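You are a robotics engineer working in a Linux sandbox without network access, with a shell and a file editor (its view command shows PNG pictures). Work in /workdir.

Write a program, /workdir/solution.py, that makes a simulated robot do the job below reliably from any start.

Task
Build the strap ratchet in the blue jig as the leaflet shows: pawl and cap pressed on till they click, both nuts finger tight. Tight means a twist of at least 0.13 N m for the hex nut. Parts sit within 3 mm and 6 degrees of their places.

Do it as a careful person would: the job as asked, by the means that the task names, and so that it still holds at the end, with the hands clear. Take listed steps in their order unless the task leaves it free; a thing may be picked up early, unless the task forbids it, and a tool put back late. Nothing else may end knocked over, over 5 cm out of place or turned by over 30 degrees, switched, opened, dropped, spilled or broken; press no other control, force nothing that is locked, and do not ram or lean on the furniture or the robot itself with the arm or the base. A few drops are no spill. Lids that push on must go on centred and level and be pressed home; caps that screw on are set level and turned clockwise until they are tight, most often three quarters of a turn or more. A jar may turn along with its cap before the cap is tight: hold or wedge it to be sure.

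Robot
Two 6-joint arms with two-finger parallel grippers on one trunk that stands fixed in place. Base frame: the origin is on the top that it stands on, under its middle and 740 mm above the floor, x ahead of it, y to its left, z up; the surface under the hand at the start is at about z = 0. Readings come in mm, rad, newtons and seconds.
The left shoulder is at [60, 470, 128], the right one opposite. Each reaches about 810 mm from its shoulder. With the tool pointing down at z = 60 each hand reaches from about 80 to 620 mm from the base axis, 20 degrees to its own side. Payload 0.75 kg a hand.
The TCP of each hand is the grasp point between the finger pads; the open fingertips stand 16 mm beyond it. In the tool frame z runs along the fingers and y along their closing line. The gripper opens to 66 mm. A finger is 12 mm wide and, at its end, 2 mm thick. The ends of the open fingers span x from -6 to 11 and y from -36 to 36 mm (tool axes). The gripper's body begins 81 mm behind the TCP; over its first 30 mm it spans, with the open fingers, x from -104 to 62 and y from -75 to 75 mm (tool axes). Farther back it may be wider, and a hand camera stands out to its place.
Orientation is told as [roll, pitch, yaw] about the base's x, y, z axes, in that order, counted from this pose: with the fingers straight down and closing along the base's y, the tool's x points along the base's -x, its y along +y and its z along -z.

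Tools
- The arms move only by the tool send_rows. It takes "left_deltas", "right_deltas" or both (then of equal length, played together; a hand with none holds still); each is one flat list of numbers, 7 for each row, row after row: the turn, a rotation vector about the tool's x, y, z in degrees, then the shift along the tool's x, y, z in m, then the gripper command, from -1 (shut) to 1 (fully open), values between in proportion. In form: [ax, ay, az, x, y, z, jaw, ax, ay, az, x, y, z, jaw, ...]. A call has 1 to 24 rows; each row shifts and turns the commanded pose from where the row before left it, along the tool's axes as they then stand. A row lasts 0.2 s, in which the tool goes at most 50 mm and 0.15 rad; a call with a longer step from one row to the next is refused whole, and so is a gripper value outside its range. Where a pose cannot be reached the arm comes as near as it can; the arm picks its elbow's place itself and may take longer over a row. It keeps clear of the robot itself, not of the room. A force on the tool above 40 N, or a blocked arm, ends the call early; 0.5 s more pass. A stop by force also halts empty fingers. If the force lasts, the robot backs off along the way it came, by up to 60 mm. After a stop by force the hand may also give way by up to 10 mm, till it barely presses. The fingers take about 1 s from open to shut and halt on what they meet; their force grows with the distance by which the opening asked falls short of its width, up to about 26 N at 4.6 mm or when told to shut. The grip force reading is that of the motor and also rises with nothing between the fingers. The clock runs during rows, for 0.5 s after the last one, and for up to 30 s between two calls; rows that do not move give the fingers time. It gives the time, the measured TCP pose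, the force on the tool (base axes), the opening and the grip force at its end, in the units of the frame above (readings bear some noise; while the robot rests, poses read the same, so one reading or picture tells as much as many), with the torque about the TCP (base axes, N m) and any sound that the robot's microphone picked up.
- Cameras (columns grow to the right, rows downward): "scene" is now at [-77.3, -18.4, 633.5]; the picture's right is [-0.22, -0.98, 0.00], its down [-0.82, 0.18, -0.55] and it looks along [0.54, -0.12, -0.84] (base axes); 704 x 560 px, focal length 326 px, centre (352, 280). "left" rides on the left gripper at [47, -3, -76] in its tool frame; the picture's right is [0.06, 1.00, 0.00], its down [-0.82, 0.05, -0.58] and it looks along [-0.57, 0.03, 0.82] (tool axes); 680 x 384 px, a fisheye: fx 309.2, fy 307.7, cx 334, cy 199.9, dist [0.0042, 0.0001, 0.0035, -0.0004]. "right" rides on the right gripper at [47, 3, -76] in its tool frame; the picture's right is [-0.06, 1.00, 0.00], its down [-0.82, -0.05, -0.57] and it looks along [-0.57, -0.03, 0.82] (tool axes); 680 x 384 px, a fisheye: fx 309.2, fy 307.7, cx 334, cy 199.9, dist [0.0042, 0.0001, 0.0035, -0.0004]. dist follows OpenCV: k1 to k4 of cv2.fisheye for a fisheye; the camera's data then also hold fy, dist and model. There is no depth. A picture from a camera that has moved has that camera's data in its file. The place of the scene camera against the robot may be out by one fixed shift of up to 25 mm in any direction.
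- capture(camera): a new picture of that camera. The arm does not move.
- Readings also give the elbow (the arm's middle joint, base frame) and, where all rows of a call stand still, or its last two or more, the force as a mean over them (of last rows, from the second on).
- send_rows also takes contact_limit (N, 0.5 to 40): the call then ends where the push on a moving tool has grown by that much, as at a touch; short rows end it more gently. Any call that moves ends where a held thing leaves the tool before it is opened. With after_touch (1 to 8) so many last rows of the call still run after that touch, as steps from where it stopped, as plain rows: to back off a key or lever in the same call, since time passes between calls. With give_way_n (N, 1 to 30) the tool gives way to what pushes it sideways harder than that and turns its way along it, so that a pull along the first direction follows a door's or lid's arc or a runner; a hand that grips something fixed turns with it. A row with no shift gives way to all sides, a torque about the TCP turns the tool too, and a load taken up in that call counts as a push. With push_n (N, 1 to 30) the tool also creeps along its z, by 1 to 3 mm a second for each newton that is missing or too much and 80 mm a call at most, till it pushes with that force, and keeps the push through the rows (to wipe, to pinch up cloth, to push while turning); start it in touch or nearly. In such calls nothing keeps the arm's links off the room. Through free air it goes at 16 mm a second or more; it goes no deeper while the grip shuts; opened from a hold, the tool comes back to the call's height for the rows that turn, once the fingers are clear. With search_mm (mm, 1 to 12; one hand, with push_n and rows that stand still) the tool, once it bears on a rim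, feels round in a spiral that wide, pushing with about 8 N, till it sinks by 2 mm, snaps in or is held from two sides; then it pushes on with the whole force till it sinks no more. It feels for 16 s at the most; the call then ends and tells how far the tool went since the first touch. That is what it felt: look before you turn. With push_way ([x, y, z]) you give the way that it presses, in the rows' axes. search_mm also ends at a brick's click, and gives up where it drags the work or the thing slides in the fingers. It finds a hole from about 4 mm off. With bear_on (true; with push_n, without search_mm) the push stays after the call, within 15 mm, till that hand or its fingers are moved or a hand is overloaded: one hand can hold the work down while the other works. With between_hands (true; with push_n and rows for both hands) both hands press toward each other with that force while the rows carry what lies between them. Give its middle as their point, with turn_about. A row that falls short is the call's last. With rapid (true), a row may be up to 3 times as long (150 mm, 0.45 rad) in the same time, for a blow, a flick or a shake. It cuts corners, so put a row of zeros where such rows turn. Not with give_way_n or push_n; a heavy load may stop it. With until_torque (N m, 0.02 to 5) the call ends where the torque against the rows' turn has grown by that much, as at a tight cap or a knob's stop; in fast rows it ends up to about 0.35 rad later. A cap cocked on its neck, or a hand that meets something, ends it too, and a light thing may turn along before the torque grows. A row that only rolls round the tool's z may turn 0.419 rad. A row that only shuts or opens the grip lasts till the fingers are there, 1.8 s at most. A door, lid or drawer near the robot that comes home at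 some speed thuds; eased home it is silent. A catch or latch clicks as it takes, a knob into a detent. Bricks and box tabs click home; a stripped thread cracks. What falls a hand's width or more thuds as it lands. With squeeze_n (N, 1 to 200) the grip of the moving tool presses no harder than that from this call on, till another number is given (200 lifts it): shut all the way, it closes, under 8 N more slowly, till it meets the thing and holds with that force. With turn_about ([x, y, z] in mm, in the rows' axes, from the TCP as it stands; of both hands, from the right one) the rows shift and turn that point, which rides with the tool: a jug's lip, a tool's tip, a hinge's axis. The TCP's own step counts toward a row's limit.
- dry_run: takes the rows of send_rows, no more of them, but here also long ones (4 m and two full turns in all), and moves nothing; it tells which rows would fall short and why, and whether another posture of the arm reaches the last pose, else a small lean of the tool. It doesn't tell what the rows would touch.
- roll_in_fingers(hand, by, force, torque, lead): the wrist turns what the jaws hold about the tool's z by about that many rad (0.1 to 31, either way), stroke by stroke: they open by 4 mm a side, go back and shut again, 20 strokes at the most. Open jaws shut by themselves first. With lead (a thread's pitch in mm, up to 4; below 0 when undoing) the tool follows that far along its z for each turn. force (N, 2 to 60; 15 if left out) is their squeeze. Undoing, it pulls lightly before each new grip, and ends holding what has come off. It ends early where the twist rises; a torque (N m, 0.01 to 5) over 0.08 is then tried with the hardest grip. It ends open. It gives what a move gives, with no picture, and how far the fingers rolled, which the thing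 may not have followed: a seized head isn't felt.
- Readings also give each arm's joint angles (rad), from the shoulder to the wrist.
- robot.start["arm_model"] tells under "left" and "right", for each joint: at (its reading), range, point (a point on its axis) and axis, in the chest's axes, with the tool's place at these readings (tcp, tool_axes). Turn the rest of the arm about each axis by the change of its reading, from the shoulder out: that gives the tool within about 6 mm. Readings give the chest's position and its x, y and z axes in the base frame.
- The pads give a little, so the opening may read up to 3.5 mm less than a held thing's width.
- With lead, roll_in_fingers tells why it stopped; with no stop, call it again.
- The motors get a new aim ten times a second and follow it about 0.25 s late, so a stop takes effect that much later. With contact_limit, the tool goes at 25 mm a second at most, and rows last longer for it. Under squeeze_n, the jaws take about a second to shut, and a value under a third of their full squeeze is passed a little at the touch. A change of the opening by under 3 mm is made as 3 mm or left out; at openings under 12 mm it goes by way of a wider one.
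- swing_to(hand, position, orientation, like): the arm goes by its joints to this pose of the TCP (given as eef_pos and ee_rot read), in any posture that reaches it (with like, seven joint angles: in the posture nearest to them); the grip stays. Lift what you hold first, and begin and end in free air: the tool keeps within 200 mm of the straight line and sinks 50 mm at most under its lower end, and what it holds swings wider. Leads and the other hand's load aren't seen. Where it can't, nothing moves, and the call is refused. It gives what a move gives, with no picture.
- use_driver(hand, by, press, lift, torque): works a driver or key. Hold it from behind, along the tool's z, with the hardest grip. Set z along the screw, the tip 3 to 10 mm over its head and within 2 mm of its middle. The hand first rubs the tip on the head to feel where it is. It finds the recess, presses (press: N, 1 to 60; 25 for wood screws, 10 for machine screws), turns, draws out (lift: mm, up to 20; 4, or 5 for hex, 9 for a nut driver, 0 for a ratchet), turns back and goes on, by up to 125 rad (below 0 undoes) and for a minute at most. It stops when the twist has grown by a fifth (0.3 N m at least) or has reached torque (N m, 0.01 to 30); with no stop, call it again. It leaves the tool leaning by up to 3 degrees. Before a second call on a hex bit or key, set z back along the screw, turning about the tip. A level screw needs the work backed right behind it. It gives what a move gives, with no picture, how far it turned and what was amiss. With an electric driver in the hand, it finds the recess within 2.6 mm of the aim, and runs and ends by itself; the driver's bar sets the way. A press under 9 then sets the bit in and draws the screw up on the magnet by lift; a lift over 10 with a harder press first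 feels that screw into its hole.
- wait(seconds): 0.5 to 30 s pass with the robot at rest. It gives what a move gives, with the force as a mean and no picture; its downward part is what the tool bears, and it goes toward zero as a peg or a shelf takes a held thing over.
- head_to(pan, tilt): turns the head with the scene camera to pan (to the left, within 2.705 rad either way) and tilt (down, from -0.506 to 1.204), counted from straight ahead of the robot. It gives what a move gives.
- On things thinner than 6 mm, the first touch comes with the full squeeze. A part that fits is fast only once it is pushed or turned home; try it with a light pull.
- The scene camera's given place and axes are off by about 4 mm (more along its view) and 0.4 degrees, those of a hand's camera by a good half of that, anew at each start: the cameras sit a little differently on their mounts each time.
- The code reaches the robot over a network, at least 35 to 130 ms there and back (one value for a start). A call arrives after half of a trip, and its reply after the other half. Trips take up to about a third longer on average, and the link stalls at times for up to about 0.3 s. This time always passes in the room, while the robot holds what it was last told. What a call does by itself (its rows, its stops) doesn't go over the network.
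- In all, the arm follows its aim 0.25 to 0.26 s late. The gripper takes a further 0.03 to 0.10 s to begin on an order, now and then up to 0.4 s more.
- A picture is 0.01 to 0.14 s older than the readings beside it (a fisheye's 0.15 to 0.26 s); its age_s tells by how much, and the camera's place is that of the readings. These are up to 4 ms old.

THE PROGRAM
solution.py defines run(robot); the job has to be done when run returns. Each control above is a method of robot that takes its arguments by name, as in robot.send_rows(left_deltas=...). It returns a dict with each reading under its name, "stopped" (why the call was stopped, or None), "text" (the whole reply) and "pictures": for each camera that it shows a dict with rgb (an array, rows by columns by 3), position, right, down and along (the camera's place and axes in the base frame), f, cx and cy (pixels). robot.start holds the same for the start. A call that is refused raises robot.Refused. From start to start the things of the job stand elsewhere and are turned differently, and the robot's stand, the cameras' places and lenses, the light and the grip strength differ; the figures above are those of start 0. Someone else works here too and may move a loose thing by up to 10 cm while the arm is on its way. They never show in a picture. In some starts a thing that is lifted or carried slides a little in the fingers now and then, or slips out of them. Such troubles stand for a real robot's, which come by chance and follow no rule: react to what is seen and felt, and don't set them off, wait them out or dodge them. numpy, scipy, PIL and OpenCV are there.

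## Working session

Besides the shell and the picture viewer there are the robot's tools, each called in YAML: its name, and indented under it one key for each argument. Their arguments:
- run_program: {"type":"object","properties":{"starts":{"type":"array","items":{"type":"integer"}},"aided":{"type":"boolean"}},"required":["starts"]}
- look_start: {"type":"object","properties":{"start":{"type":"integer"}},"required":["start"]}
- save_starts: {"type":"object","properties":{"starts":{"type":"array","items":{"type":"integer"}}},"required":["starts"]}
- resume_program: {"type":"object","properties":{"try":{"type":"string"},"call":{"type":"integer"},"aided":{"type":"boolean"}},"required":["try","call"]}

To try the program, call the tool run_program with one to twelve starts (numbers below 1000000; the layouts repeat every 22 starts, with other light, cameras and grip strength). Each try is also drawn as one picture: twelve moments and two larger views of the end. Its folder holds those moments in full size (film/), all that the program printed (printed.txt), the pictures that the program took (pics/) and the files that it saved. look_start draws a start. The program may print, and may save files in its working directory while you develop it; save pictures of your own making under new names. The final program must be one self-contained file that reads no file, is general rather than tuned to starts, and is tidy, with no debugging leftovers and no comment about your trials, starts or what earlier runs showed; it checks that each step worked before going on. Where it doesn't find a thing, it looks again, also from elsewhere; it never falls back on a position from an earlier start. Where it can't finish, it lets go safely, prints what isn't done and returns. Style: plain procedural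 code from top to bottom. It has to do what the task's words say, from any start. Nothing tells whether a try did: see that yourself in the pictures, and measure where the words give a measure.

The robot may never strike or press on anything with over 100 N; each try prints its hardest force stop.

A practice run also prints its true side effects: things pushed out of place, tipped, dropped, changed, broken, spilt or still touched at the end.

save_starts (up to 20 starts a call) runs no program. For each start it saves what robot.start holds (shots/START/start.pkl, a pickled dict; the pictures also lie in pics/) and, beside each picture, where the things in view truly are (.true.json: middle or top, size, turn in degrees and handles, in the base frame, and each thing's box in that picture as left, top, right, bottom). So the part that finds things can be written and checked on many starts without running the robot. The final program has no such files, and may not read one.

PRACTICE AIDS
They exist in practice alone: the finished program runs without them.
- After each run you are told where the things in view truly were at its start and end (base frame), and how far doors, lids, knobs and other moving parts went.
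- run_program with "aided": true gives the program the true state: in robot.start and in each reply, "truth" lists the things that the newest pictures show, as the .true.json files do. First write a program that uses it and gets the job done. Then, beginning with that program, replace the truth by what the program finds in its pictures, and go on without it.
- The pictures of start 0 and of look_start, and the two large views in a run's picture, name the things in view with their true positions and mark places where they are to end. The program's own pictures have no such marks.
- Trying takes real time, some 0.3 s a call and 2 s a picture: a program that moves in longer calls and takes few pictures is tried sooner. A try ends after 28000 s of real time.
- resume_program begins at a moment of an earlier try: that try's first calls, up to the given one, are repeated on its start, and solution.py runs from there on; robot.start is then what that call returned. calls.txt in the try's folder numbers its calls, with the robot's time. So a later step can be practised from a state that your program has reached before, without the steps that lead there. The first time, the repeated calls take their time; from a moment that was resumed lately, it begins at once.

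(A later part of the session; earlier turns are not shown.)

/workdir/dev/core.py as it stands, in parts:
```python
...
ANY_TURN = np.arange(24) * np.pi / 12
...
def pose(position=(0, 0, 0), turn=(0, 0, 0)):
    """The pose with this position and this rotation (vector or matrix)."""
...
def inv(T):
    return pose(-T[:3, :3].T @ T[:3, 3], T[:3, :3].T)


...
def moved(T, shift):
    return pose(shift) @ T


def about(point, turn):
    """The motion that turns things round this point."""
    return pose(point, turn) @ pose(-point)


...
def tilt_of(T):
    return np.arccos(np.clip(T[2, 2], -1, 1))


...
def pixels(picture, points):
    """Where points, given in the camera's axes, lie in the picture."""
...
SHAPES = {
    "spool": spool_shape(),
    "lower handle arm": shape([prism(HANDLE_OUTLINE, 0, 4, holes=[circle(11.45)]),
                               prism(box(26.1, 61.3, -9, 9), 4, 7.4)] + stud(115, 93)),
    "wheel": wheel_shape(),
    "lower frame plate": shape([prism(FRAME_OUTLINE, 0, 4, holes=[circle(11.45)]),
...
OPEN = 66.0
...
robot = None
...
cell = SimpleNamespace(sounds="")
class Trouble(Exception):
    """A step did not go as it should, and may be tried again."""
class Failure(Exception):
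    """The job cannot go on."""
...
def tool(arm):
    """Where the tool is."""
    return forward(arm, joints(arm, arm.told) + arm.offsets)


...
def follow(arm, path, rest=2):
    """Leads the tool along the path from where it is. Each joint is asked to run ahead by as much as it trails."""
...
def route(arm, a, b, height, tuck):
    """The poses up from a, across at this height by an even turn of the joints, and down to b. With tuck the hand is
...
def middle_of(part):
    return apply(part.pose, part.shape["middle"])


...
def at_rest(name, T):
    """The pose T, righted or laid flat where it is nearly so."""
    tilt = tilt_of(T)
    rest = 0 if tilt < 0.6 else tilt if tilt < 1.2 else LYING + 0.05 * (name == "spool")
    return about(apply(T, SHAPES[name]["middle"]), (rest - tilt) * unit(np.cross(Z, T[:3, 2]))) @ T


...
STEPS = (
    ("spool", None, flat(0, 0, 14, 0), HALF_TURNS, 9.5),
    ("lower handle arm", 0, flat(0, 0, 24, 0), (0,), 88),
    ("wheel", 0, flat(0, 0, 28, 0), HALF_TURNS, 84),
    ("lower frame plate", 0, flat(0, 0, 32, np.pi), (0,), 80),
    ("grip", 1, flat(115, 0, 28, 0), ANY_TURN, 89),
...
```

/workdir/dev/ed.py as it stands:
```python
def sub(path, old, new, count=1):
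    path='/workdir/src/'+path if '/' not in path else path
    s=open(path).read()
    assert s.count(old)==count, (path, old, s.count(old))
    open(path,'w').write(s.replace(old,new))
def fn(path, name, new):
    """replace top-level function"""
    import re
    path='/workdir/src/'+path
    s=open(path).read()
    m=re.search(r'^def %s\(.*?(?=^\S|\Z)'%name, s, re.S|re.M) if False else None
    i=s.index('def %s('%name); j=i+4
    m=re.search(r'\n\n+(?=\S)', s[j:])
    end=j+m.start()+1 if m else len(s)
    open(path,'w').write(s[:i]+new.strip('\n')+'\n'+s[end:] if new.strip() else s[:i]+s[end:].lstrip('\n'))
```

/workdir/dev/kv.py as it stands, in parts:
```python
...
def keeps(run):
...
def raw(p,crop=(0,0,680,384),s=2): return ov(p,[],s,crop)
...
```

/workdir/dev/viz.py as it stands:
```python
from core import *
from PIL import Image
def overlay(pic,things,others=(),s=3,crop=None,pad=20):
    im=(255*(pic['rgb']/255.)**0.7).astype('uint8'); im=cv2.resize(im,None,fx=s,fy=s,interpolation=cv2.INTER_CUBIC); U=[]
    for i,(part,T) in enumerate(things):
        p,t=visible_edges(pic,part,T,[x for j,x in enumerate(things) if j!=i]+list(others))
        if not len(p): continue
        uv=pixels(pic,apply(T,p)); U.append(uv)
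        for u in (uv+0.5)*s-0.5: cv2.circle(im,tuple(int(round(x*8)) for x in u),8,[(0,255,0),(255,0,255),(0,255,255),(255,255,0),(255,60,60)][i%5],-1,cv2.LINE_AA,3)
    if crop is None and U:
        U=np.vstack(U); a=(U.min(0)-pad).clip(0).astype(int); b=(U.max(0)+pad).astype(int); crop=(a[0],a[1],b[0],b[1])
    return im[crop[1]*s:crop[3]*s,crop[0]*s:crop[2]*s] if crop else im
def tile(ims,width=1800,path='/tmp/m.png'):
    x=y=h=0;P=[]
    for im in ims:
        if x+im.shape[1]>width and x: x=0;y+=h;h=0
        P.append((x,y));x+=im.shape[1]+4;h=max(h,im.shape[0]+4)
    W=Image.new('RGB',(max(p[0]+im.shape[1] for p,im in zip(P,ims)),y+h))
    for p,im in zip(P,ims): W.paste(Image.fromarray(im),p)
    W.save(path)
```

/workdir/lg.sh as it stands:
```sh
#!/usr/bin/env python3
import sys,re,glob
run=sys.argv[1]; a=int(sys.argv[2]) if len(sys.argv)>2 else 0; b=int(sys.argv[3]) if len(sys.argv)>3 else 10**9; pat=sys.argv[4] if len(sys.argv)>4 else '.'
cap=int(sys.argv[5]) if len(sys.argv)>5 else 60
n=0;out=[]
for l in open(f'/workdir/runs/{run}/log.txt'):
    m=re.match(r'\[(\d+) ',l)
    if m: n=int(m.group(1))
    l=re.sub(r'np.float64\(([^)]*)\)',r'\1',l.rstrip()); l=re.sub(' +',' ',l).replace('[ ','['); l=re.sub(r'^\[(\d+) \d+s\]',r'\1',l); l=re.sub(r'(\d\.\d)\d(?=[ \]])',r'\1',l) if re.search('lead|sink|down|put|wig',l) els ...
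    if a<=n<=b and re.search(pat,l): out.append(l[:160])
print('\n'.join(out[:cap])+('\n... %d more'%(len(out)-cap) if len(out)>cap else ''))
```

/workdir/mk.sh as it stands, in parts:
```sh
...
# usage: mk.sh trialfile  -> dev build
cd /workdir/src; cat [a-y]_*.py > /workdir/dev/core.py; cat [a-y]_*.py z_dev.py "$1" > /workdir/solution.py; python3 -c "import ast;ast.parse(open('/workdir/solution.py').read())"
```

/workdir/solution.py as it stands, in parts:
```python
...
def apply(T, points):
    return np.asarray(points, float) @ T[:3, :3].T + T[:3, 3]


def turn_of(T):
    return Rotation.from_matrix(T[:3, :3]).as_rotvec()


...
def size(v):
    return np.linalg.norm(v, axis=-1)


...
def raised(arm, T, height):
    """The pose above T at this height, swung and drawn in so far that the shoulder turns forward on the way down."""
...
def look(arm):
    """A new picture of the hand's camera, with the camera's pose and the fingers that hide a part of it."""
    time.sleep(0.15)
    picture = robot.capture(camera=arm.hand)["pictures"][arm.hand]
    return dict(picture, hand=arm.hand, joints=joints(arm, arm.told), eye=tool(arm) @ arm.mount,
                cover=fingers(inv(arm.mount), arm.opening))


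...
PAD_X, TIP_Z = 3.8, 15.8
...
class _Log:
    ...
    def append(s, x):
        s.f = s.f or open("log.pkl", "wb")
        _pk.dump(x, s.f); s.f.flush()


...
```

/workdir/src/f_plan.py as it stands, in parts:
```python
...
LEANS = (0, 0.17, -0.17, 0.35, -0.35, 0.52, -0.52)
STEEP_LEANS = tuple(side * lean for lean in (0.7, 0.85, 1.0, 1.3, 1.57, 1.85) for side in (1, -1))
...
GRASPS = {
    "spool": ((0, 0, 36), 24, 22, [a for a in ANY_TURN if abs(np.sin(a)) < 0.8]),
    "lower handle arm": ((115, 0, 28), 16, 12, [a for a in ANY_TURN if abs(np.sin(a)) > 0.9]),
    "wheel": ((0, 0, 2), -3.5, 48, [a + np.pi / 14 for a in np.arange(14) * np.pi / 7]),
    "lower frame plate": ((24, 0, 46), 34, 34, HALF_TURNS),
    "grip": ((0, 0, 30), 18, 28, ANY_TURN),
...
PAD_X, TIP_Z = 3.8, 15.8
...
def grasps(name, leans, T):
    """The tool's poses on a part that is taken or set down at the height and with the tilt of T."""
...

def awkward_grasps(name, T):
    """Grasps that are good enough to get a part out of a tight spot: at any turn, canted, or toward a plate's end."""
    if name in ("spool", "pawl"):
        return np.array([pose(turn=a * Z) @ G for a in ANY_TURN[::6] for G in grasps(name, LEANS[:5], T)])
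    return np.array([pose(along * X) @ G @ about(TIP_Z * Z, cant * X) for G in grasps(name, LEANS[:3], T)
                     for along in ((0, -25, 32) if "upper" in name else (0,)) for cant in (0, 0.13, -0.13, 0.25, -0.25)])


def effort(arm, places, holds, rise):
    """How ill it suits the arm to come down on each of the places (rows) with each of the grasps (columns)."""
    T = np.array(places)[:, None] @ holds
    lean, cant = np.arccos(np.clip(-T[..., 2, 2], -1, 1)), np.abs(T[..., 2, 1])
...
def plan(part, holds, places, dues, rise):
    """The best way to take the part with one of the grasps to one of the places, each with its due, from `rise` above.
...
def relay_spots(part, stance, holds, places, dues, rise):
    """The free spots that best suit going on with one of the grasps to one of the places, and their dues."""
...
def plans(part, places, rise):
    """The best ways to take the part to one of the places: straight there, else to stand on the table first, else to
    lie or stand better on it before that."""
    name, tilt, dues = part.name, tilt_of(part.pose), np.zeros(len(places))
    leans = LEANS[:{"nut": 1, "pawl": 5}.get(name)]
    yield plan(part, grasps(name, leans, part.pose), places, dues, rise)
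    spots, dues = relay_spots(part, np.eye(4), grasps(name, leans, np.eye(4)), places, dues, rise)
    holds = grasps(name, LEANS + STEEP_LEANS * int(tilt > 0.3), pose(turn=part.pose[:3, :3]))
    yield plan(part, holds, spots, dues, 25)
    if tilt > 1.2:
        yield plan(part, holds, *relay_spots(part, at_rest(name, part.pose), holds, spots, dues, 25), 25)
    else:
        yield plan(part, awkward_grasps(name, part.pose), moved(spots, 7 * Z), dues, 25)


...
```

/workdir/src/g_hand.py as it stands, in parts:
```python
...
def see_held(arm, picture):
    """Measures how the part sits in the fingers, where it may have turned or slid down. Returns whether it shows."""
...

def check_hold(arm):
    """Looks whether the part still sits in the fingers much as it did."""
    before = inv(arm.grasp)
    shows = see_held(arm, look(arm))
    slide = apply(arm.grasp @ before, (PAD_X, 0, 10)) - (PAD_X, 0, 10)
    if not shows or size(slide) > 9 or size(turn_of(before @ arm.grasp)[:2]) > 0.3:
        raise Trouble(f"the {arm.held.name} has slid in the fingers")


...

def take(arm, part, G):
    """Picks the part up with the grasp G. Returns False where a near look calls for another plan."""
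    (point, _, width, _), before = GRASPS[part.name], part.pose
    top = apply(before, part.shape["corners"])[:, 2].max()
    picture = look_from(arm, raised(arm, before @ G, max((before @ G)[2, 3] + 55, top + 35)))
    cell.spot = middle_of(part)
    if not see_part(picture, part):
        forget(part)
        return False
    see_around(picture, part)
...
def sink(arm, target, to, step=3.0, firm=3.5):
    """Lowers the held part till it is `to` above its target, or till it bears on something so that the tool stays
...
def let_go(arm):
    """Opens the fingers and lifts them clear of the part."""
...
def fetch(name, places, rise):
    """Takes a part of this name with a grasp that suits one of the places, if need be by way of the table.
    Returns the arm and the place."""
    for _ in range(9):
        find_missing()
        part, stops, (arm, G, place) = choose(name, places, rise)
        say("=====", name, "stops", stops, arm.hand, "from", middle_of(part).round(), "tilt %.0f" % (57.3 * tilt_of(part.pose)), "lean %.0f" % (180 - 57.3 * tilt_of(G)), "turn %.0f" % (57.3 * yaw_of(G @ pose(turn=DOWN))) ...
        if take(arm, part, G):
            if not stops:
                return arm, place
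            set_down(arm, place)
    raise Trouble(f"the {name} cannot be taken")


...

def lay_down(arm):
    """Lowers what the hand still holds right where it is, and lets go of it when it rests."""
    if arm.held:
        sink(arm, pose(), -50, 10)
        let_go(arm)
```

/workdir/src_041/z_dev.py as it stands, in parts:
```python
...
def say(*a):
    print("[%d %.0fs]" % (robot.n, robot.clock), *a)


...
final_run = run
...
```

```bash
cd /workdir && cat > /tmp/e.py <<'E'
import sys; sys.path.insert(0,'/workdir/dev')
from ed import *
fn('f_plan.py','awkward_grasps','''def awkward_grasps(name, T):
    """Grasps that are good enough to get a part out of a tight spot: toward an end, at any turn, or canted."""
    half = SHAPES[name]["middle"][2]
    if tilt_of(T) > 1.2:
        ends = [0] + [k * half - GRASPS[name][0][2] for k in (0.4, 1.6) if half > 25]
        return np.array([pose(along * Z) @ G for along in ends for G in grasps(name, LEANS + STEEP_LEANS, T)])
    if name in ("spool", "pawl"):
        return np.array([pose(turn=a * Z) @ G for a in ANY_TURN[::6] for G in grasps(name, LEANS[:5], T)])
    return np.array([pose(along * X) @ G @ about(TIP_Z * Z, cant * X) for G in grasps(name, LEANS[:3], T)
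                     for along in ((0, -25, 32) if "upper" in name else (0,)) for cant in (0, 0.13, -0.13, 0.25, -0.25)])
''')
sub('f_plan.py','''        yield plan(part, holds, *relay_spots(part, at_rest(name, part.pose), holds, spots, dues, 25), 25)
    else:
        yield plan(part, awkward_grasps(name, part.pose), moved(spots, 7 * Z), dues, 25)
''','''        spots, dues = relay_spots(part, at_rest(name, part.pose), holds, spots, dues, 25)
    yield plan(part, awkward_grasps(name, part.pose), moved(spots, 6 * Z), dues, 25)
''')
E
python3 /tmp/e.py
cat > trials/d18.py <<'E'


DROP = (0, 1, 2)
LAST = 3


def trial():
    rng = np.random.default_rng(int(abs(robot.start["left_eef_pos"][0] * 10 + robot.start["right_force"][0] * 1000)))
    real_put, done = put, set()

    def dropping_put(arm, place, mate, entry):
        k = len(cell.built)
        if k in DROP and k not in done:
            done.add(k)
            T = moved(cell.jig @ place, (entry + 40) * Z) @ inv(arm.grasp)
            path = route(arm, tool(arm), T, 200, 0)
            cut = int(rng.integers(2, 8))
            follow(arm, path[:cut], rest=0)
            name, arm.held, arm.jaw = arm.held.name, None, OPEN
            follow(arm, path[cut:cut + 2])
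            cell.spot = tool(arm)[:3, 3]
            say("DROP", name, cell.spot)
            raise Trouble("dropped")
        return real_put(arm, place, mate, entry)

    real_find = find_missing

    def telling_find():
        real_find()
        name = STEPS[len(cell.built)][0]
        if len(cell.built) in done:
            say("KNOWN", [(middle_of(p).round(), round(57.3 * tilt_of(p.pose))) for p in cell.loose if p.name == name],
                [(t["centre"], t["tilt"]) for t in robot.truth or () if name.split()[-1] in t["name"] and name.split()[0] in t["name"] and "cap" not in t["name"]])

    real_step = do_step

    def limited_step(*a):
        if len(cell.built) >= LAST:
            raise Failure("enough")
        return real_step(*a)

    globals().update(put=dropping_put, find_missing=telling_find, do_step=limited_step)
    final_run(robot)
E
./mk.sh /workdir/trials/d18.py; python3 dev/plan1.py 0 8 10 15; ./lg.sh 041_start30 120 175 '=====|TROUB|checkpoint|MISP|!!|closed|Stopped|seen|sweep|put|built|push|SOUND|hint|held' 40 | cut -c1-140
```

```text
0 sp:r0 loh:l0>r0 wh:r0 lof:l20 gr:r90>r57>r0 sl:r10 upf:l10 wh:r0 uph:r30 ca:r0 pa:r0 nu:r0 nu:r0 16s
8 sp:r0 loh:l0>r0 wh:r0 lof:l30 gr:r49>r0 sl:r20 upf:l30 wh:r0 uph:l0>r0 ca:r0 pa:r10 nu:r0 nu:r30>r0 10s
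10 sp:r0 loh:l0>r0 wh:r0 lof:l20 gr:r90>r57>r0 sl:r30 upf:l10 wh:r0 uph:l0>r0 ca:r20 pa:r20 nu:r0 nu:r0>l0 21s
15 sp:r10 loh:l0>r10 wh:r0 lof:l10 gr:r0 sl:r30 upf:l10 wh:r0 uph:l0>r0 ca:r0 pa:r49>r20 nu:r0 nu:r0>l0 9s
120 hint nut 0.94 [244.71 -346.3 15.07] near 0.91/42 0.00/0 0.00/0 0.00/0 0.93/42 0.93/42 0.00/90 0.62/90
124 sweep 2 unseen 733 missing [] lower f 0.83
124 checkpoint survey
124 ===== spool stops 0 right from [248. -160. 47.] tilt 0 lean -0 turn 15 to [349. -103. 16.] [0.91 0.67 1.28 0. 1.19 -0.91]
126 seen spool found 0.86 tilt 0 [-0.01 1.46 1.56 -0. -0. 3.32]
129 closed 21.1 short 1.2
131 held found 0.82 [0.63 -0.37 30.01 0.61 -0.14 1.8 ] w 21.1 rounds 1
131 TROUBLE the spool has slid in the fingers
 !! 135 send_rows stopped in row 12 (right hand): the held thing left the tool; the commanded pose is now the measured one []
 SOUND 135 heard thud
135 TROUBLE the spool slipped out of the fingers
142 sweep 1 unseen 27 missing [] spool 0.81
142 ===== spool stops 0 right from [228. -173. 46.] tilt 0 lean -0 turn 0 to [349. -103. 16.] [0.91 0.67 1.28 0. 1.19 -0.65]
145 seen spool found 0.86 tilt 0 [-0.2 -1.38 2.44 -0. -0. -0.87]
148 closed 21.1 short -0.1
150 held found 0.77 [-0.16 -0.32 -0.51 0.08 -0.17 -0.46] w 21.1 rounds 0
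150 checkpoint held0
153 held found 0.74 [0.1 0.07 1.12 0.06 -0.16 -2.27] w 21.4 rounds 0
155 held found 0.76 [0.01 0.01 0.03 -0.02 0.03 0.01] w 21.4 rounds 0
166 held found 0.76 [0.05 0. 0.02 0.24 -0.34 -0.09] w 21.4 rounds 0
166 put 0 [0.3 -0.3 0.1 0.3 0.3 0.1] pull [0.7 0.9 -2.2]
171 built spool [0.91 0.91 0.89 0.91] [-0.37 0.32 0.11 0.07 0.34 0.6 ]
171 checkpoint built1
171 ===== lower handle arm stops 1 left from [401. 203. 70.] tilt 0 lean -0 turn 75 to [112. 63. 0.] [-1.25 0.76 1.21 0. 1.17 -2.03]
```

```bash
cd /workdir && cat > /tmp/e.py <<'E'
import sys; sys.path.insert(0,'/workdir/dev')
from ed import *
fn('g_hand.py','check_hold','''def holds_well(arm, swing=0.3):
    """Looks whether the part still sits in the fingers much as it did."""
    before = inv(arm.grasp)
    shows = see_held(arm, look(arm))
    slide = apply(arm.grasp @ before, (PAD_X, 0, 10)) - (PAD_X, 0, 10)
    return shows and size(slide) < 9 and size(turn_of(before @ arm.grasp)[:2]) < swing
''')
sub('g_hand.py','''    check_hold(arm)
    return True
''','''    if not holds_well(arm, swing):
        say("SLID")  #D
        lay_down(arm)
    return arm.held is not None
''')
sub('g_hand.py','''def take(arm, part, G):
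    """Picks the part up with the grasp G. Returns False where a near look calls for another plan."""''','''def take(arm, part, G, swing):
    """Picks the part up with the grasp G, in which it may swing by so much. Returns False where a near look calls for
    another plan, or where the part slid and has been put back."""''')
sub('g_hand.py','if take(arm, part, G):','if take(arm, part, G, 0.6 if stops else 0.3):')
fn('g_hand.py','lay_down','''def lay_down(arm):
    """Lowers what the hand holds right where it is, and lets go of it when it rests."""
    if arm.held:
        sink(arm, pose(), 30, 20)
        sink(arm, pose(), -50, 5)
        cell.loose.append(let_go(arm))
''')
sub('h_steps.py','''    check_hold(arm)
    if name == "nut" and tilt_of(arm.grasp) < np.pi - 0.09:
        raise Trouble("the nut sits askew in the fingers")
''','''    if not holds_well(arm) or name == "nut" and tilt_of(arm.grasp) < np.pi - 0.09:
        raise Trouble(f"the {name} has slid in the fingers")
''')
E
python3 /tmp/e.py; ./mk.sh /workdir/trials/d18.py; python3 dev/names.py solution.py
```

```text
unused ['_os', 'restore']
```

run_program:
  starts: [2,13,14,16,18,19,20,21]
  aided: true

```text
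start 2: the program ran to its end; ended at 699 s after 269 calls; force stops 0; side effects: none; picture: runs/043_start2/film.png
truly, at the start (base frame, mm): slotted spool middle [531.0, -182.0, 49.0], turned -80.0 degrees; lower handle arm middle [467.0, 323.0, 67.0], turned -98.0 degrees; toothed wheel middle [334.0, -175.0, 23.0], turned -89.0 degrees; lower frame plate middle [392.0, 327.0, 59.0], turned -98.0 degrees; spacer sleeve middle [271.0, 34.0, 27.0], turned -17.0 degrees; handle grip middle [498.0, -108.0, 35.0], turned -63.0 degrees; upper frame plate middle [318.0, 337.0, 28.0], turned -98.0 degrees; toothed wheel middle [335.0, -275.0, 23.0], turned -89.0 degrees; upper handle arm middle [244.0, 353.0, 23.0], turned -98.0 degrees; locking pawl middle [447.0, -86.0, 7.0], turned -97.0 degrees; spool cap middle [383.0, -419.0, 7.0], turned -157.0 degrees; hex nut middle [195.0, -24.0, 6.0], turned -135.0 degrees; hex nut middle [513.0, -270.0, 6.0], turned -78.0 degrees; ratchet parts board middle [335.0, -235.0, 14.0], turned -89.0 degrees; plate rest middle [358.0, 335.0, 11.0], turned -98.0 degrees; leaflet middle [645.0, 117.0, 133.0], turned -93.0 degrees
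truly, at the end (base frame, mm): slotted spool middle [460.0, -192.0, 20.0], turned -81.0 degrees; lower handle arm middle [467.0, 323.0, 67.0], turned -98.0 degrees; toothed wheel middle [334.0, -175.0, 23.0], turned -89.0 degrees; lower frame plate middle [392.0, 327.0, 59.0], turned -98.0 degrees; spacer sleeve middle [271.0, 34.0, 27.0], turned -17.0 degrees; handle grip middle [498.0, -108.0, 35.0], turned -63.0 degrees; upper frame plate middle [318.0, 337.0, 28.0], turned -98.0 degrees; toothed wheel middle [335.0, -275.0, 23.0], turned -89.0 degrees; upper handle arm middle [244.0, 353.0, 23.0], turned -98.0 degrees; locking pawl middle [447.0, -86.0, 7.0], turned -97.0 degrees; spool cap middle [383.0, -419.0, 7.0], turned -157.0 degrees; hex nut middle [195.0, -24.0, 6.0], turned -135.0 degrees; hex nut middle [513.0, -270.0, 6.0], turned -78.0 degrees; plate rest middle [358.0, 335.0, 11.0], turned -98.0 degrees; ratchet parts board middle [335.0, -235.0, 14.0], turned -89.0 degrees
ame plate, grip, sleeve, upper frame plate, wheel, upper handle arm, cap, pawl, nut, nut.
[269 699s] end wall 834 cpu 220 rss 212

start 13: the program ran to its end; ended at 827 s after 390 calls; force stops 0; side effects: none; picture: runs/043_start13/film.png
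truly, at the start (base frame, mm): slotted spool middle [152.0, -15.0, 49.0], turned -168.0 degrees; lower handle arm middle [464.0, 324.0, 67.0], turned -85.0 degrees; toothed wheel middle [357.0, -159.0, 23.0], turned -83.0 degrees; lower frame plate middle [389.0, 313.0, 59.0], turned -85.0 degrees; handle grip middle [125.0, -200.0, 35.0], turned 48.0 degrees; upper frame plate middle [315.0, 307.0, 28.0], turned -85.0 degrees; toothed wheel middle [369.0, -259.0, 23.0], turned -83.0 degrees; upper handle arm middle [239.0, 306.0, 23.0], turned -85.0 degrees; locking pawl middle [244.0, 4.0, 7.0], turned -50.0 degrees; spool cap middle [120.0, -345.0, 7.0], turned 20.0 degrees; hex nut middle [554.0, -212.0, 6.0], turned 48.0 degrees; hex nut middle [466.0, 27.0, 6.0], turned -159.0 degrees; ratchet parts board middle [364.0, -219.0, 14.0], turned -83.0 degrees; plate rest middle [354.0, 313.0, 11.0], turned -85.0 degrees; leaflet middle [627.0, 72.0, 133.0], turned -89.0 degrees
truly, at the end (base frame, mm): slotted spool middle [354.0, 43.0, 67.0], turned -97.0 degrees; lower handle arm middle [363.0, -33.0, 126.0], turned -92.0 degrees; toothed wheel middle [357.0, -159.0, 23.0], turned -83.0 degrees; lower frame plate middle [389.0, 313.0, 59.0], turned -85.0 degrees; spacer sleeve middle [539.0, -386.0, 27.0], turned -167.0 degrees; handle grip middle [125.0, -200.0, 35.0], turned 48.0 degrees; upper frame plate middle [315.0, 307.0, 28.0], turned -85.0 degrees; toothed wheel middle [369.0, -259.0, 23.0], turned -83.0 degrees; upper handle arm middle [239.0, 306.0, 23.0], turned -85.0 degrees; locking pawl middle [244.0, 4.0, 7.0], turned -50.0 degrees; spool cap middle [120.0, -345.0, 7.0], turned 20.0 degrees; hex nut middle [554.0, -212.0, 6.0], turned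 48.0 degrees; hex nut middle [466.0, 27.0, 6.0], turned -159.0 degrees; plate rest middle [354.0, 313.0, 11.0], turned -85.0 degrees; ratchet parts board middle [364.0, -219.0, 14.0], turned -83.0 degrees
rame plate, grip, sleeve, upper frame plate, wheel, upper handle arm, cap, pawl, nut, nut.
[390 827s] end wall 802 cpu 77 rss 209

start 14: the program ran to its end; ended at 789 s after 399 calls; force stops 11, the hardest at 41 N; side effects: none; picture: runs/043_start14/film.png
truly, at the start (base frame, mm): slotted spool middle [135.0, -36.0, 49.0], turned -56.0 degrees; lower handle arm middle [479.0, 387.0, 67.0], turned -85.0 degrees; toothed wheel middle [350.0, -140.0, 23.0], turned -90.0 degrees; lower frame plate middle [405.0, 374.0, 59.0], turned -85.0 degrees; spacer sleeve middle [222.0, 158.0, 27.0], turned 67.0 degrees; handle grip middle [531.0, -120.0, 35.0], turned -53.0 degrees; upper frame plate middle [330.0, 367.0, 28.0], turned -85.0 degrees; toothed wheel middle [350.0, -240.0, 23.0], turned -90.0 degrees; upper handle arm middle [255.0, 366.0, 23.0], turned -85.0 degrees; locking pawl middle [236.0, -33.0, 7.0], turned -128.0 degrees; spool cap middle [606.0, -225.0, 7.0], turned -169.0 degrees; hex nut middle [206.0, 80.0, 6.0], turned 121.0 degrees; hex nut middle [280.0, -338.0, 6.0], turned -48.0 degrees; ratchet parts board middle [350.0, -200.0, 14.0], turned -90.0 degrees; plate rest middle [370.0, 374.0, 11.0], turned -85.0 degrees; leaflet middle [666.0, 199.0, 133.0], turned -90.0 degrees
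truly, at the end (base frame, mm): slotted spool middle [350.0, 99.0, 65.0], turned -86.0 degrees; lower handle arm middle [530.0, 297.0, 61.0], turned -69.0 degrees; toothed wheel middle [350.0, -140.0, 23.0], turned -90.0 degrees; lower frame plate middle [405.0, 374.0, 59.0], turned -85.0 degrees; spacer sleeve middle [222.0, 158.0, 27.0], turned 67.0 degrees; handle grip middle [531.0, -120.0, 35.0], turned -53.0 degrees; upper frame plate middle [330.0, 367.0, 28.0], turned -85.0 degrees; toothed wheel middle [350.0, -240.0, 23.0], turned -90.0 degrees; upper handle arm middle [255.0, 366.0, 23.0], turned -85.0 degrees; locking pawl middle [236.0, -33.0, 7.0], turned -128.0 degrees; spool cap middle [606.0, -225.0, 7.0], turned -169.0 degrees; hex nut middle [206.0, 80.0, 6.0], turned 121.0 degrees; hex nut middle [280.0, -338.0, 6.0], turned -48.0 degrees; plate rest middle [370.0, 374.0, 11.0], turned -85.0 degrees
rame plate, grip, sleeve, upper frame plate, wheel, upper handle arm, cap, pawl, nut, nut.
[399 789s] end wall 716 cpu 64 rss 221

start 16: the program ran to its end; ended at 575 s after 323 calls; force stops 0; side effects: none; picture: runs/043_start16/film.png
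truly, at the start (base frame, mm): slotted spool middle [84.0, -282.0, 49.0], turned 69.0 degrees; lower handle arm middle [292.0, 292.0, 67.0], turned -68.0 degrees; toothed wheel middle [300.0, -290.0, 23.0], turned -90.0 degrees; lower frame plate middle [225.0, 259.0, 59.0], turned -68.0 degrees; spacer sleeve middle [212.0, -386.0, 36.0], turned 51.0 degrees; handle grip middle [145.0, -123.0, 35.0], turned -150.0 degrees; upper frame plate middle [155.0, 232.0, 28.0], turned -68.0 degrees; toothed wheel middle [300.0, -390.0, 23.0], turned -90.0 degrees; upper handle arm middle [83.0, 209.0, 23.0], turned -68.0 degrees; locking pawl middle [473.0, -397.0, 7.0], turned -109.0 degrees; spool cap middle [433.0, -158.0, 7.0], turned -106.0 degrees; hex nut middle [192.0, -23.0, 6.0], turned 27.0 degrees; hex nut middle [345.0, -215.0, 6.0], turned 180.0 degrees; ratchet parts board middle [300.0, -350.0, 14.0], turned -90.0 degrees; leaflet middle [599.0, -141.0, 133.0], turned -89.0 degrees; plate rest middle [191.0, 249.0, 11.0], turned -68.0 degrees
truly, at the end (base frame, mm): slotted spool middle [300.0, -50.0, 65.0], turned -90.0 degrees; lower handle arm middle [300.0, -104.0, 72.0], turned -90.0 degrees; toothed wheel middle [300.0, -50.0, 32.0], turned -90.0 degrees; lower frame plate middle [225.0, 259.0, 59.0], turned -68.0 degrees; spacer sleeve middle [212.0, -386.0, 36.0], turned 51.0 degrees; handle grip middle [145.0, -123.0, 35.0], turned -150.0 degrees; upper frame plate middle [155.0, 232.0, 28.0], turned -68.0 degrees; toothed wheel middle [300.0, -390.0, 23.0], turned -90.0 degrees; upper handle arm middle [83.0, 209.0, 23.0], turned -68.0 degrees; locking pawl middle [473.0, -397.0, 7.0], turned -109.0 degrees; spool cap middle [433.0, -158.0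, 7.0], turned -106.0 degrees; hex nut middle [192.0, -23.0, 6.0], turned 27.0 degrees; hex nut middle [345.0, -215.0, 6.0], turned 180.0 degrees; ratchet parts board middle [300.0, -350.0, 14.0], turned -90.0 degrees; plate rest middle [191.0, 249.0, 11.0], turned -68.0 degrees
rame plate, grip, sleeve, upper frame plate, wheel, upper handle arm, cap, pawl, nut, nut.
[323 575s] end wall 613 cpu 71 rss 226

start 18: the program ran to its end; ended at 762 s after 288 calls; force stops 0; side effects: none; picture: runs/043_start18/film.png
truly, at the start (base frame, mm): slotted spool middle [248.0, -25.0, 49.0], turned 72.0 degrees; lower handle arm middle [348.0, 158.0, 67.0], turned -116.0 degrees; toothed wheel middle [332.0, -350.0, 23.0], turned -89.0 degrees; lower frame plate middle [278.0, 186.0, 59.0], turned -116.0 degrees; spacer sleeve middle [423.0, -418.0, 36.0], turned 48.0 degrees; handle grip middle [580.0, -516.0, 35.0], turned -19.0 degrees; upper frame plate middle [211.0, 219.0, 28.0], turned -116.0 degrees; toothed wheel middle [333.0, -450.0, 23.0], turned -89.0 degrees; upper handle arm middle [146.0, 257.0, 23.0], turned -116.0 degrees; locking pawl middle [472.0, -219.0, 7.0], turned 94.0 degrees; spool cap middle [222.0, -234.0, 7.0], turned -51.0 degrees; hex nut middle [502.0, -156.0, 6.0], turned 132.0 degrees; hex nut middle [207.0, -144.0, 6.0], turned 91.0 degrees; plate rest middle [248.0, 204.0, 11.0], turned -116.0 degrees; ratchet parts board middle [333.0, -410.0, 14.0], turned -89.0 degrees; leaflet middle [656.0, -145.0, 133.0], turned -93.0 degrees
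truly, at the end (base frame, mm): slotted spool middle [263.0, -141.0, 13.0], turned 139.0 degrees; lower handle arm middle [348.0, 158.0, 67.0], turned -116.0 degrees; toothed wheel middle [332.0, -350.0, 23.0], turned -89.0 degrees; lower frame plate middle [278.0, 186.0, 59.0], turned -116.0 degrees; spacer sleeve middle [423.0, -418.0, 36.0], turned 48.0 degrees; handle grip middle [580.0, -516.0, 35.0], turned -19.0 degrees; upper frame plate middle [211.0, 219.0, 28.0], turned -116.0 degrees; toothed wheel middle [333.0, -450.0, 23.0], turned -89.0 degrees; upper handle arm middle [146.0, 257.0, 23.0], turned -116.0 degrees; locking pawl middle [472.0, -219.0, 7.0], turned 94.0 degrees; spool cap middle [222.0, -234.0, 7.0], turned -51.0 degrees; hex nut middle [502.0, -156.0, 6.0], turned 132.0 degrees; hex nut middle [124.0, -226.0, 6.0], turned -48.0 degrees; ratchet parts board middle [333.0, -410.0, 14.0], turned -89.0 degrees
ame plate, grip, sleeve, upper frame plate, wheel, upper handle arm, cap, pawl, nut, nut.
[288 762s] end wall 890 cpu 239 rss 212

start 19: the program ran to its end; ended at 1046 s after 441 calls; force stops 0; side effects: none; picture: runs/043_start19/film.png
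truly, at the start (base frame, mm): slotted spool middle [258.0, -252.0, 58.0], turned 35.0 degrees; lower handle arm middle [460.0, 362.0, 67.0], turned -109.0 degrees; toothed wheel middle [360.0, -104.0, 23.0], turned -91.0 degrees; lower frame plate middle [387.0, 381.0, 59.0], turned -109.0 degrees; spacer sleeve middle [251.0, 29.0, 27.0], turned -60.0 degrees; handle grip middle [296.0, -192.0, 44.0], turned 130.0 degrees; upper frame plate middle [316.0, 405.0, 28.0], turned -109.0 degrees; toothed wheel middle [358.0, -204.0, 23.0], turned -91.0 degrees; upper handle arm middle [247.0, 434.0, 23.0], turned -109.0 degrees; locking pawl middle [498.0, 81.0, 7.0], turned -16.0 degrees; spool cap middle [196.0, 44.0, 7.0], turned 49.0 degrees; hex nut middle [421.0, -310.0, 6.0], turned 171.0 degrees; hex nut middle [66.0, -75.0, 6.0], turned -174.0 degrees; ratchet parts board middle [359.0, -164.0, 14.0], turned -91.0 degrees; plate rest middle [355.0, 395.0, 11.0], turned -109.0 degrees; leaflet middle [657.0, 95.0, 133.0], turned -87.0 degrees
truly, at the end (base frame, mm): slotted spool middle [350.0, 100.0, 65.0], turned 90.0 degrees; lower handle arm middle [500.0, 267.0, 50.0], turned -118.0 degrees; toothed wheel middle [360.0, -104.0, 23.0], turned -91.0 degrees; lower frame plate middle [387.0, 381.0, 59.0], turned -109.0 degrees; spacer sleeve middle [251.0, 29.0, 27.0], turned -60.0 degrees; handle grip middle [296.0, -192.0, 44.0], turned 130.0 degrees; upper frame plate middle [316.0, 405.0, 28.0], turned -109.0 degrees; toothed wheel middle [358.0, -204.0, 23.0], turned -91.0 degrees; upper handle arm middle [247.0, 434.0, 23.0], turned -109.0 degrees; locking pawl middle [498.0, 81.0, 7.0], turned -16.0 degrees; spool cap middle [196.0, 44.0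, 7.0], turned 49.0 degrees; hex nut middle [421.0, -310.0, 6.0], turned 171.0 degrees; hex nut middle [66.0, -75.0, 6.0], turned -174.0 degrees; plate rest middle [355.0, 395.0, 11.0], turned -109.0 degrees
ame plate, grip, sleeve, upper frame plate, wheel, upper handle arm, cap, pawl, nut, nut.
[441 1046s] end wall 933 cpu 62 rss 209

start 20: the program ran to its end; ended at 691 s after 374 calls; force stops 0; side effects: none; picture: runs/043_start20/film.png
truly, at the start (base frame, mm): slotted spool middle [70.0, -105.0, 49.0], turned -63.0 degrees; lower handle arm middle [457.0, 336.0, 67.0], turned -82.0 degrees; toothed wheel middle [365.0, -237.0, 23.0], turned -91.0 degrees; lower frame plate middle [384.0, 320.0, 59.0], turned -82.0 degrees; spacer sleeve middle [453.0, 92.0, 27.0], turned 158.0 degrees; handle grip middle [525.0, -154.0, 35.0], turned 67.0 degrees; upper frame plate middle [309.0, 310.0, 28.0], turned -82.0 degrees; toothed wheel middle [363.0, -337.0, 23.0], turned -91.0 degrees; upper handle arm middle [234.0, 305.0, 23.0], turned -82.0 degrees; locking pawl middle [469.0, -27.0, 7.0], turned 85.0 degrees; spool cap middle [231.0, -19.0, 7.0], turned -55.0 degrees; hex nut middle [417.0, -224.0, 15.0], turned 146.0 degrees; hex nut middle [589.0, -262.0, 6.0], turned 100.0 degrees; ratchet parts board middle [363.0, -297.0, 14.0], turned -91.0 degrees; plate rest middle [349.0, 318.0, 11.0], turned -82.0 degrees; leaflet middle [660.0, 83.0, 133.0], turned -91.0 degrees
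truly, at the end (base frame, mm): slotted spool middle [350.0, 0.0, 65.0], turned -90.0 degrees; lower handle arm middle [350.0, -54.0, 72.0], turned -90.0 degrees; toothed wheel middle [351.0, 1.0, 32.0], turned -90.0 degrees; lower frame plate middle [384.0, 320.0, 59.0], turned -82.0 degrees; spacer sleeve middle [453.0, 92.0, 27.0], turned 158.0 degrees; handle grip middle [525.0, -154.0, 35.0], turned 67.0 degrees; upper frame plate middle [309.0, 310.0, 28.0], turned -82.0 degrees; toothed wheel middle [363.0, -337.0, 23.0], turned -91.0 degrees; upper handle arm middle [234.0, 305.0, 23.0], turned -82.0 degrees; locking pawl middle [469.0, -27.0, 7.0], turned 85.0 degrees; spool cap middle [231.0, -19.0, 7.0], turned -55.0 degrees; hex nut middle [417.0, -224.0, 15.0], turned 146.0 degrees; hex nut middle [589.0, -262.0, 6.0], turned 100.0 degrees; plate rest middle [349.0, 318.0, 11.0], turned -82.0 degrees; ratchet parts board middle [363.0, -297.0, 14.0], turned -91.0 degrees
rame plate, grip, sleeve, upper frame plate, wheel, upper handle arm, cap, pawl, nut, nut.
[374 691s] end wall 706 cpu 70 rss 210

start 21: the program ran to its end; ended at 2425 s after 850 calls; force stops 0; side effects: none; picture: runs/043_start21/film.png
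truly, at the start (base frame, mm): slotted spool middle [268.0, -78.0, 49.0], turned 161.0 degrees; lower handle arm middle [443.0, 325.0, 67.0], turned -97.0 degrees; toothed wheel middle [350.0, -140.0, 23.0], turned -90.0 degrees; lower frame plate middle [368.0, 329.0, 59.0], turned -97.0 degrees; spacer sleeve middle [446.0, 56.0, 27.0], turned 88.0 degrees; handle grip middle [630.0, -300.0, 35.0], turned 53.0 degrees; upper frame plate middle [294.0, 338.0, 28.0], turned -97.0 degrees; toothed wheel middle [350.0, -240.0, 23.0], turned -90.0 degrees; upper handle arm middle [220.0, 353.0, 23.0], turned -97.0 degrees; locking pawl middle [187.0, -244.0, 7.0], turned -168.0 degrees; spool cap middle [176.0, -361.0, 7.0], turned -48.0 degrees; hex nut middle [503.0, -1.0, 6.0], turned -146.0 degrees; hex nut middle [249.0, 25.0, 6.0], turned 57.0 degrees; ratchet parts board middle [350.0, -200.0, 14.0], turned -90.0 degrees; plate rest middle [334.0, 336.0, 11.0], turned -97.0 degrees; leaflet middle [650.0, 189.0, 133.0], turned -87.0 degrees
truly, at the end (base frame, mm): slotted spool middle [122.0, -77.0, 13.0], turned 174.0 degrees; lower handle arm middle [443.0, 325.0, 67.0], turned -97.0 degrees; toothed wheel middle [350.0, -140.0, 23.0], turned -90.0 degrees; lower frame plate middle [368.0, 329.0, 59.0], turned -97.0 degrees; spacer sleeve middle [446.0, 56.0, 27.0], turned 88.0 degrees; handle grip middle [630.0, -300.0, 35.0], turned 53.0 degrees; upper frame plate middle [294.0, 338.0, 28.0], turned -97.0 degrees; toothed wheel middle [350.0, -240.0, 23.0], turned -90.0 degrees; upper handle arm middle [220.0, 353.0, 23.0], turned -97.0 degrees; locking pawl middle [187.0, -244.0, 7.0], turned -168.0 degrees; spool cap middle [176.0, -361.0, 7.0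], turned -48.0 degrees; hex nut middle [503.0, -1.0, 6.0], turned -146.0 degrees; hex nut middle [249.0, 25.0, 6.0], turned 57.0 degrees; plate rest middle [334.0, 336.0, 11.0], turned -97.0 degrees
e plate, grip, sleeve, upper frame plate, wheel, upper handle arm, cap, pawl, nut, nut.
[850 2425s] end wall 2938 cpu 921 rss 223
```

```bash
cd /workdir && for s in 2 18 21; do echo "--- $s"; ./lg.sh 043_start$s 118 2000 '=====|TROUB|checkpoint b|MISP|!!|Stopped|seen|sweep|put|hint|DROP|KNOWN|SLID' 19 | cut -c1-170; done
```

```text
--- 2
125 sweep 3 unseen 11 missing ['spool']
127 hint spool 0.63 [453.71 -197.48 15.3 ] near 0.49/93 0.16/0 0.00/0 0.11/0 0.00/0 0.48/93 0.47/93 0.56/93 0.67/87
184 sweep 22 unseen 159 missing ['spool']
188 hint spool 0.91 [410.86 261.21 22.97] near 0.24/93 0.00/0 0.12/0 0.00/0 0.26/0 0.00/93 0.50/93 0.52/93 0.50/93
190 hint spool 0.90 [529.29 5.97 33.79] near 0.32/93 0.18/0 0.00/0 0.21/0 0.57/93 0.65/93 0.74/93 0.73/93
194 hint spool 0.75 [444.74 -190.63 15.96] near 0.25/93 0.16/0 0.00/0 0.00/0 0.00/0 0.43/80 0.32/93 0.65/93 0.68/93
196 hint spool 0.75 [468.54 -213.87 3.31] near 0.14/93 0.00/0 0.00/0 0.00/0 0.00/0 0.00/93 0.23/93 0.17/93 0.18/93
198 hint spool 0.73 [203.95 -228.59 16.72] near 0.03/93 0.00/0 0.00/0 0.14/0 0.00/0 0.50/93 0.33/93 0.00/93 0.00/93
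248 sweep 19 unseen 167 missing ['spool']
251 hint spool 0.87 [464.89 -204.4 4.97] near 0.14/93 0.07/0 0.09/0 0.00/0 0.00/0 0.38/93 0.45/93 0.18/93 0.60/93
254 hint spool 0.74 [367.8 411.3 7.29] near 0.59/93 0.16/0 0.22/0 0.38/0 0.13/0 0.57/93 0.35/93 0.00/93 0.22/93
258 hint spool 0.73 [523.84 -49.42 35.45] near 0.51/84 0.63/97 0.79/94 0.59/88 0.11/93
261 hint spool 0.71 [448.1 -893.73 17.26] near 0.52/93 0.00/0 0.00/0 0.07/0 0.24/0 0.58/93 0.55/85 0.54/91 0.54/87
263 hint spool 0.69 [291.81 -622.07 18.45] near 0.00/93 0.00/0 0.00/0 0.00/0 0.00/93 0.00/93 0.00/93 0.00/93
Stopped: not found: spool. Not done: spool, lower handle arm, wheel, lower frame plate, grip, sleeve, upper frame plate, wheel, upper handle arm, cap, pawl, nut
--- 18
126 sweep 3 unseen 0 missing ['spool']
128 hint spool 0.89 [260.48 -148.07 6.67] near 0.75/93 0.00/0 0.21/0 0.00/0 0.00/0 0.00/93 0.00/93 0.00/93 0.00/93
131 hint spool 0.71 [347.38 238.4 7.44] near 0.00/94 0.15/0 0.21/0 0.11/0 0.00/0 0.00/93 0.00/93 0.00/93 0.16/93
133 hint spool 0.64 [345.15 221.06 23.74] near 0.27/93 0.15/0 0.24/0 0.03/0 0.00/0 0.39/93 0.56/84 0.33/93 0.28/93
195 sweep 23 unseen 145 missing ['spool']
198 hint spool 0.86 [259.85 -145.81 13.6 ] near 0.62/93 0.00/0 0.24/0 0.00/0 0.00/0 0.00/93 0.00/93 0.00/93 0.00/93
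200 hint spool 0.78 [-156.49 -138.7 3.6 ] near 0.06/93 0.01/93 0.11/93 0.12/93 0.01/93
204 hint spool 0.76 [308.64 681.16 19.04] near 0.00/93 0.16/0 0.11/93 0.10/93 0.11/93 0.07/93
206 hint spool 0.75 [547.23 -309.48 23.77] near 0.37/93 0.76/89 0.59/93 0.64/93 0.69/93
209 hint spool 0.71 [344.43 232.2 13.68] near 0.00/93 0.18/0 0.00/0 0.14/0 0.00/0 0.41/93 0.28/93 0.32/93 0.29/93
269 sweep 22 unseen 152 missing ['spool']
271 hint spool 0.92 [153.18 179.91 22.36] near 0.58/93 0.16/0 0.20/0 0.00/0 0.20/0 0.00/93 0.53/93 0.52/93 0.00/93
274 hint spool 0.87 [264.11 -143.72 9.23] near 0.00/93 0.00/0 0.23/0 0.00/0 0.00/0 0.00/93 0.00/93 0.00/93 0.00/93
277 hint spool 0.87 [342.75 234.58 11.51] near 0.00/93 0.14/0 0.00/0 0.11/0 0.24/0 0.21/93 0.25/93 0.23/93 0.23/93
279 hint spool 0.77 [107.36 234.47 18.54] near 0.58/93 0.00/0 0.11/0 0.17/0 0.00/0 0.00/93 0.00/93 0.64/93 0.00/93
282 hint spool 0.73 [507.75 542.39 21.19] near 0.00/93 0.00/0 0.12/0 0.66/93 0.66/93 0.54/93 0.52/93
Stopped: not found: spool. Not done: spool, lower handle arm, wheel, lower frame plate, grip, sleeve, upper frame plate, wheel, upper handle arm, cap, pawl, nut
--- 21
129 sweep 3 unseen 0 missing ['spool']
134 hint spool 0.88 [286.26 25.61 12.39] near 0.64/93 0.00/0 0.00/0 0.08/0 0.35/93 0.24/93 0.30/93 0.36/92
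192 sweep 22 unseen 147 missing ['spool']
194 hint spool 0.84 [284.25 22.12 10.62] near 0.50/93 0.00/0 0.00/0 0.11/0 0.16/0 0.35/93 0.29/93 0.39/93 0.31/93
196 hint spool 0.81 [262.93 428.89 11.23] near 0.19/93 0.00/0 0.10/0 0.00/0 0.35/0 0.17/93 0.52/85 0.24/93 0.33/93
199 hint spool 0.73 [285. -92.19 18.82] near 0.04/93 0.34/0 0.11/0 0.00/0 0.16/0 0.40/93 0.13/93 0.00/93 0.15/93
202 hint spool 0.72 [193.11 336.44 12.7 ] near 0.63/93 0.00/0 0.14/0 0.00/0 0.13/0 0.76/93 0.00/93 0.00/93 0.00/93
204 hint spool 0.69 [175.01 342.97 47.43] near 0.14/68 0.00/0 0.13/0 0.13/0 0.13/0 0.00/93 0.00/75 0.00/93 0.20/93
252 sweep 18 unseen 170 missing ['spool']
255 hint spool 0.89 [283.75 27.68 6.68] near 0.32/93 0.00/0 0.00/0 0.12/0 0.09/0 0.34/93 0.27/93 0.33/93 0.27/93
257 hint spool 0.83 [410. 259.84 5.75] near 0.37/93 0.10/0 0.00/0 0.00/0 0.00/0 0.20/93 0.47/93 0.27/93 0.14/93
259 hint spool 0.69 [419.06 375.59 17.15] near 0.12/93 0.18/0 0.00/0 0.00/0 0.11/0 0.53/93 0.00/93 0.50/93 0.47/90
262 hint spool 0.68 [277.02 -97.69 14.54] near 0.22/93 0.31/0 0.12/0 0.00/0 0.11/0 0.18/93 0.20/93 0.23/93 0.35/93
265 hint spool 0.68 [194.41 347.21 12.48] near 0.75/93 0.00/0 0.10/0 0.00/0 0.11/0 0.76/93 0.61/93 0.70/93 0.67/93
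265 KNOWN [(array([198., 356., 15.]), 93)] [([280.0, 17.0, 13.0], 93)]
265 TROUBLE no hand can get at the spool
276 sweep 2 unseen 0 missing ['spool']
280 hint spool 0.84 [285.71 24.37 13.41] near 0.80/93 0.00/0 0.00/0 0.08/0 0.18/0 0.29/93 0.27/93 0.31/93 0.25/93
280 KNOWN [(array([284., 23., 12.]), 93)] [([280.0, 17.0, 13.0], 93)]
... 52 more
```

```bash
cd /workdir && cat > /tmp/a.py <<'E'
import sys; sys.path.insert(0,'/workdir/dev')
from kv import *
ims=[]
for run,ns in (('043_start2',(127,194,251)),('043_start18',(128,198,274)),('043_start21',(134,194,280))):
    K=keeps(run)
    for n in ns:
        p=[p for p in K if p['n']==n and p['tag']=='hint'][0]
        u=pixels(p,apply(inv(p['eye'])@p['T'],SHAPES['spool']['middle'])).astype(int)
        ims.append(raw(p,(max(u[0]-110,0),max(u[1]-100,0),u[0]+110,max(u[1]-100,0)+200),2))
viz.tile(ims,1400)
E
python3 /tmp/a.py
```

```text
(no output)
```

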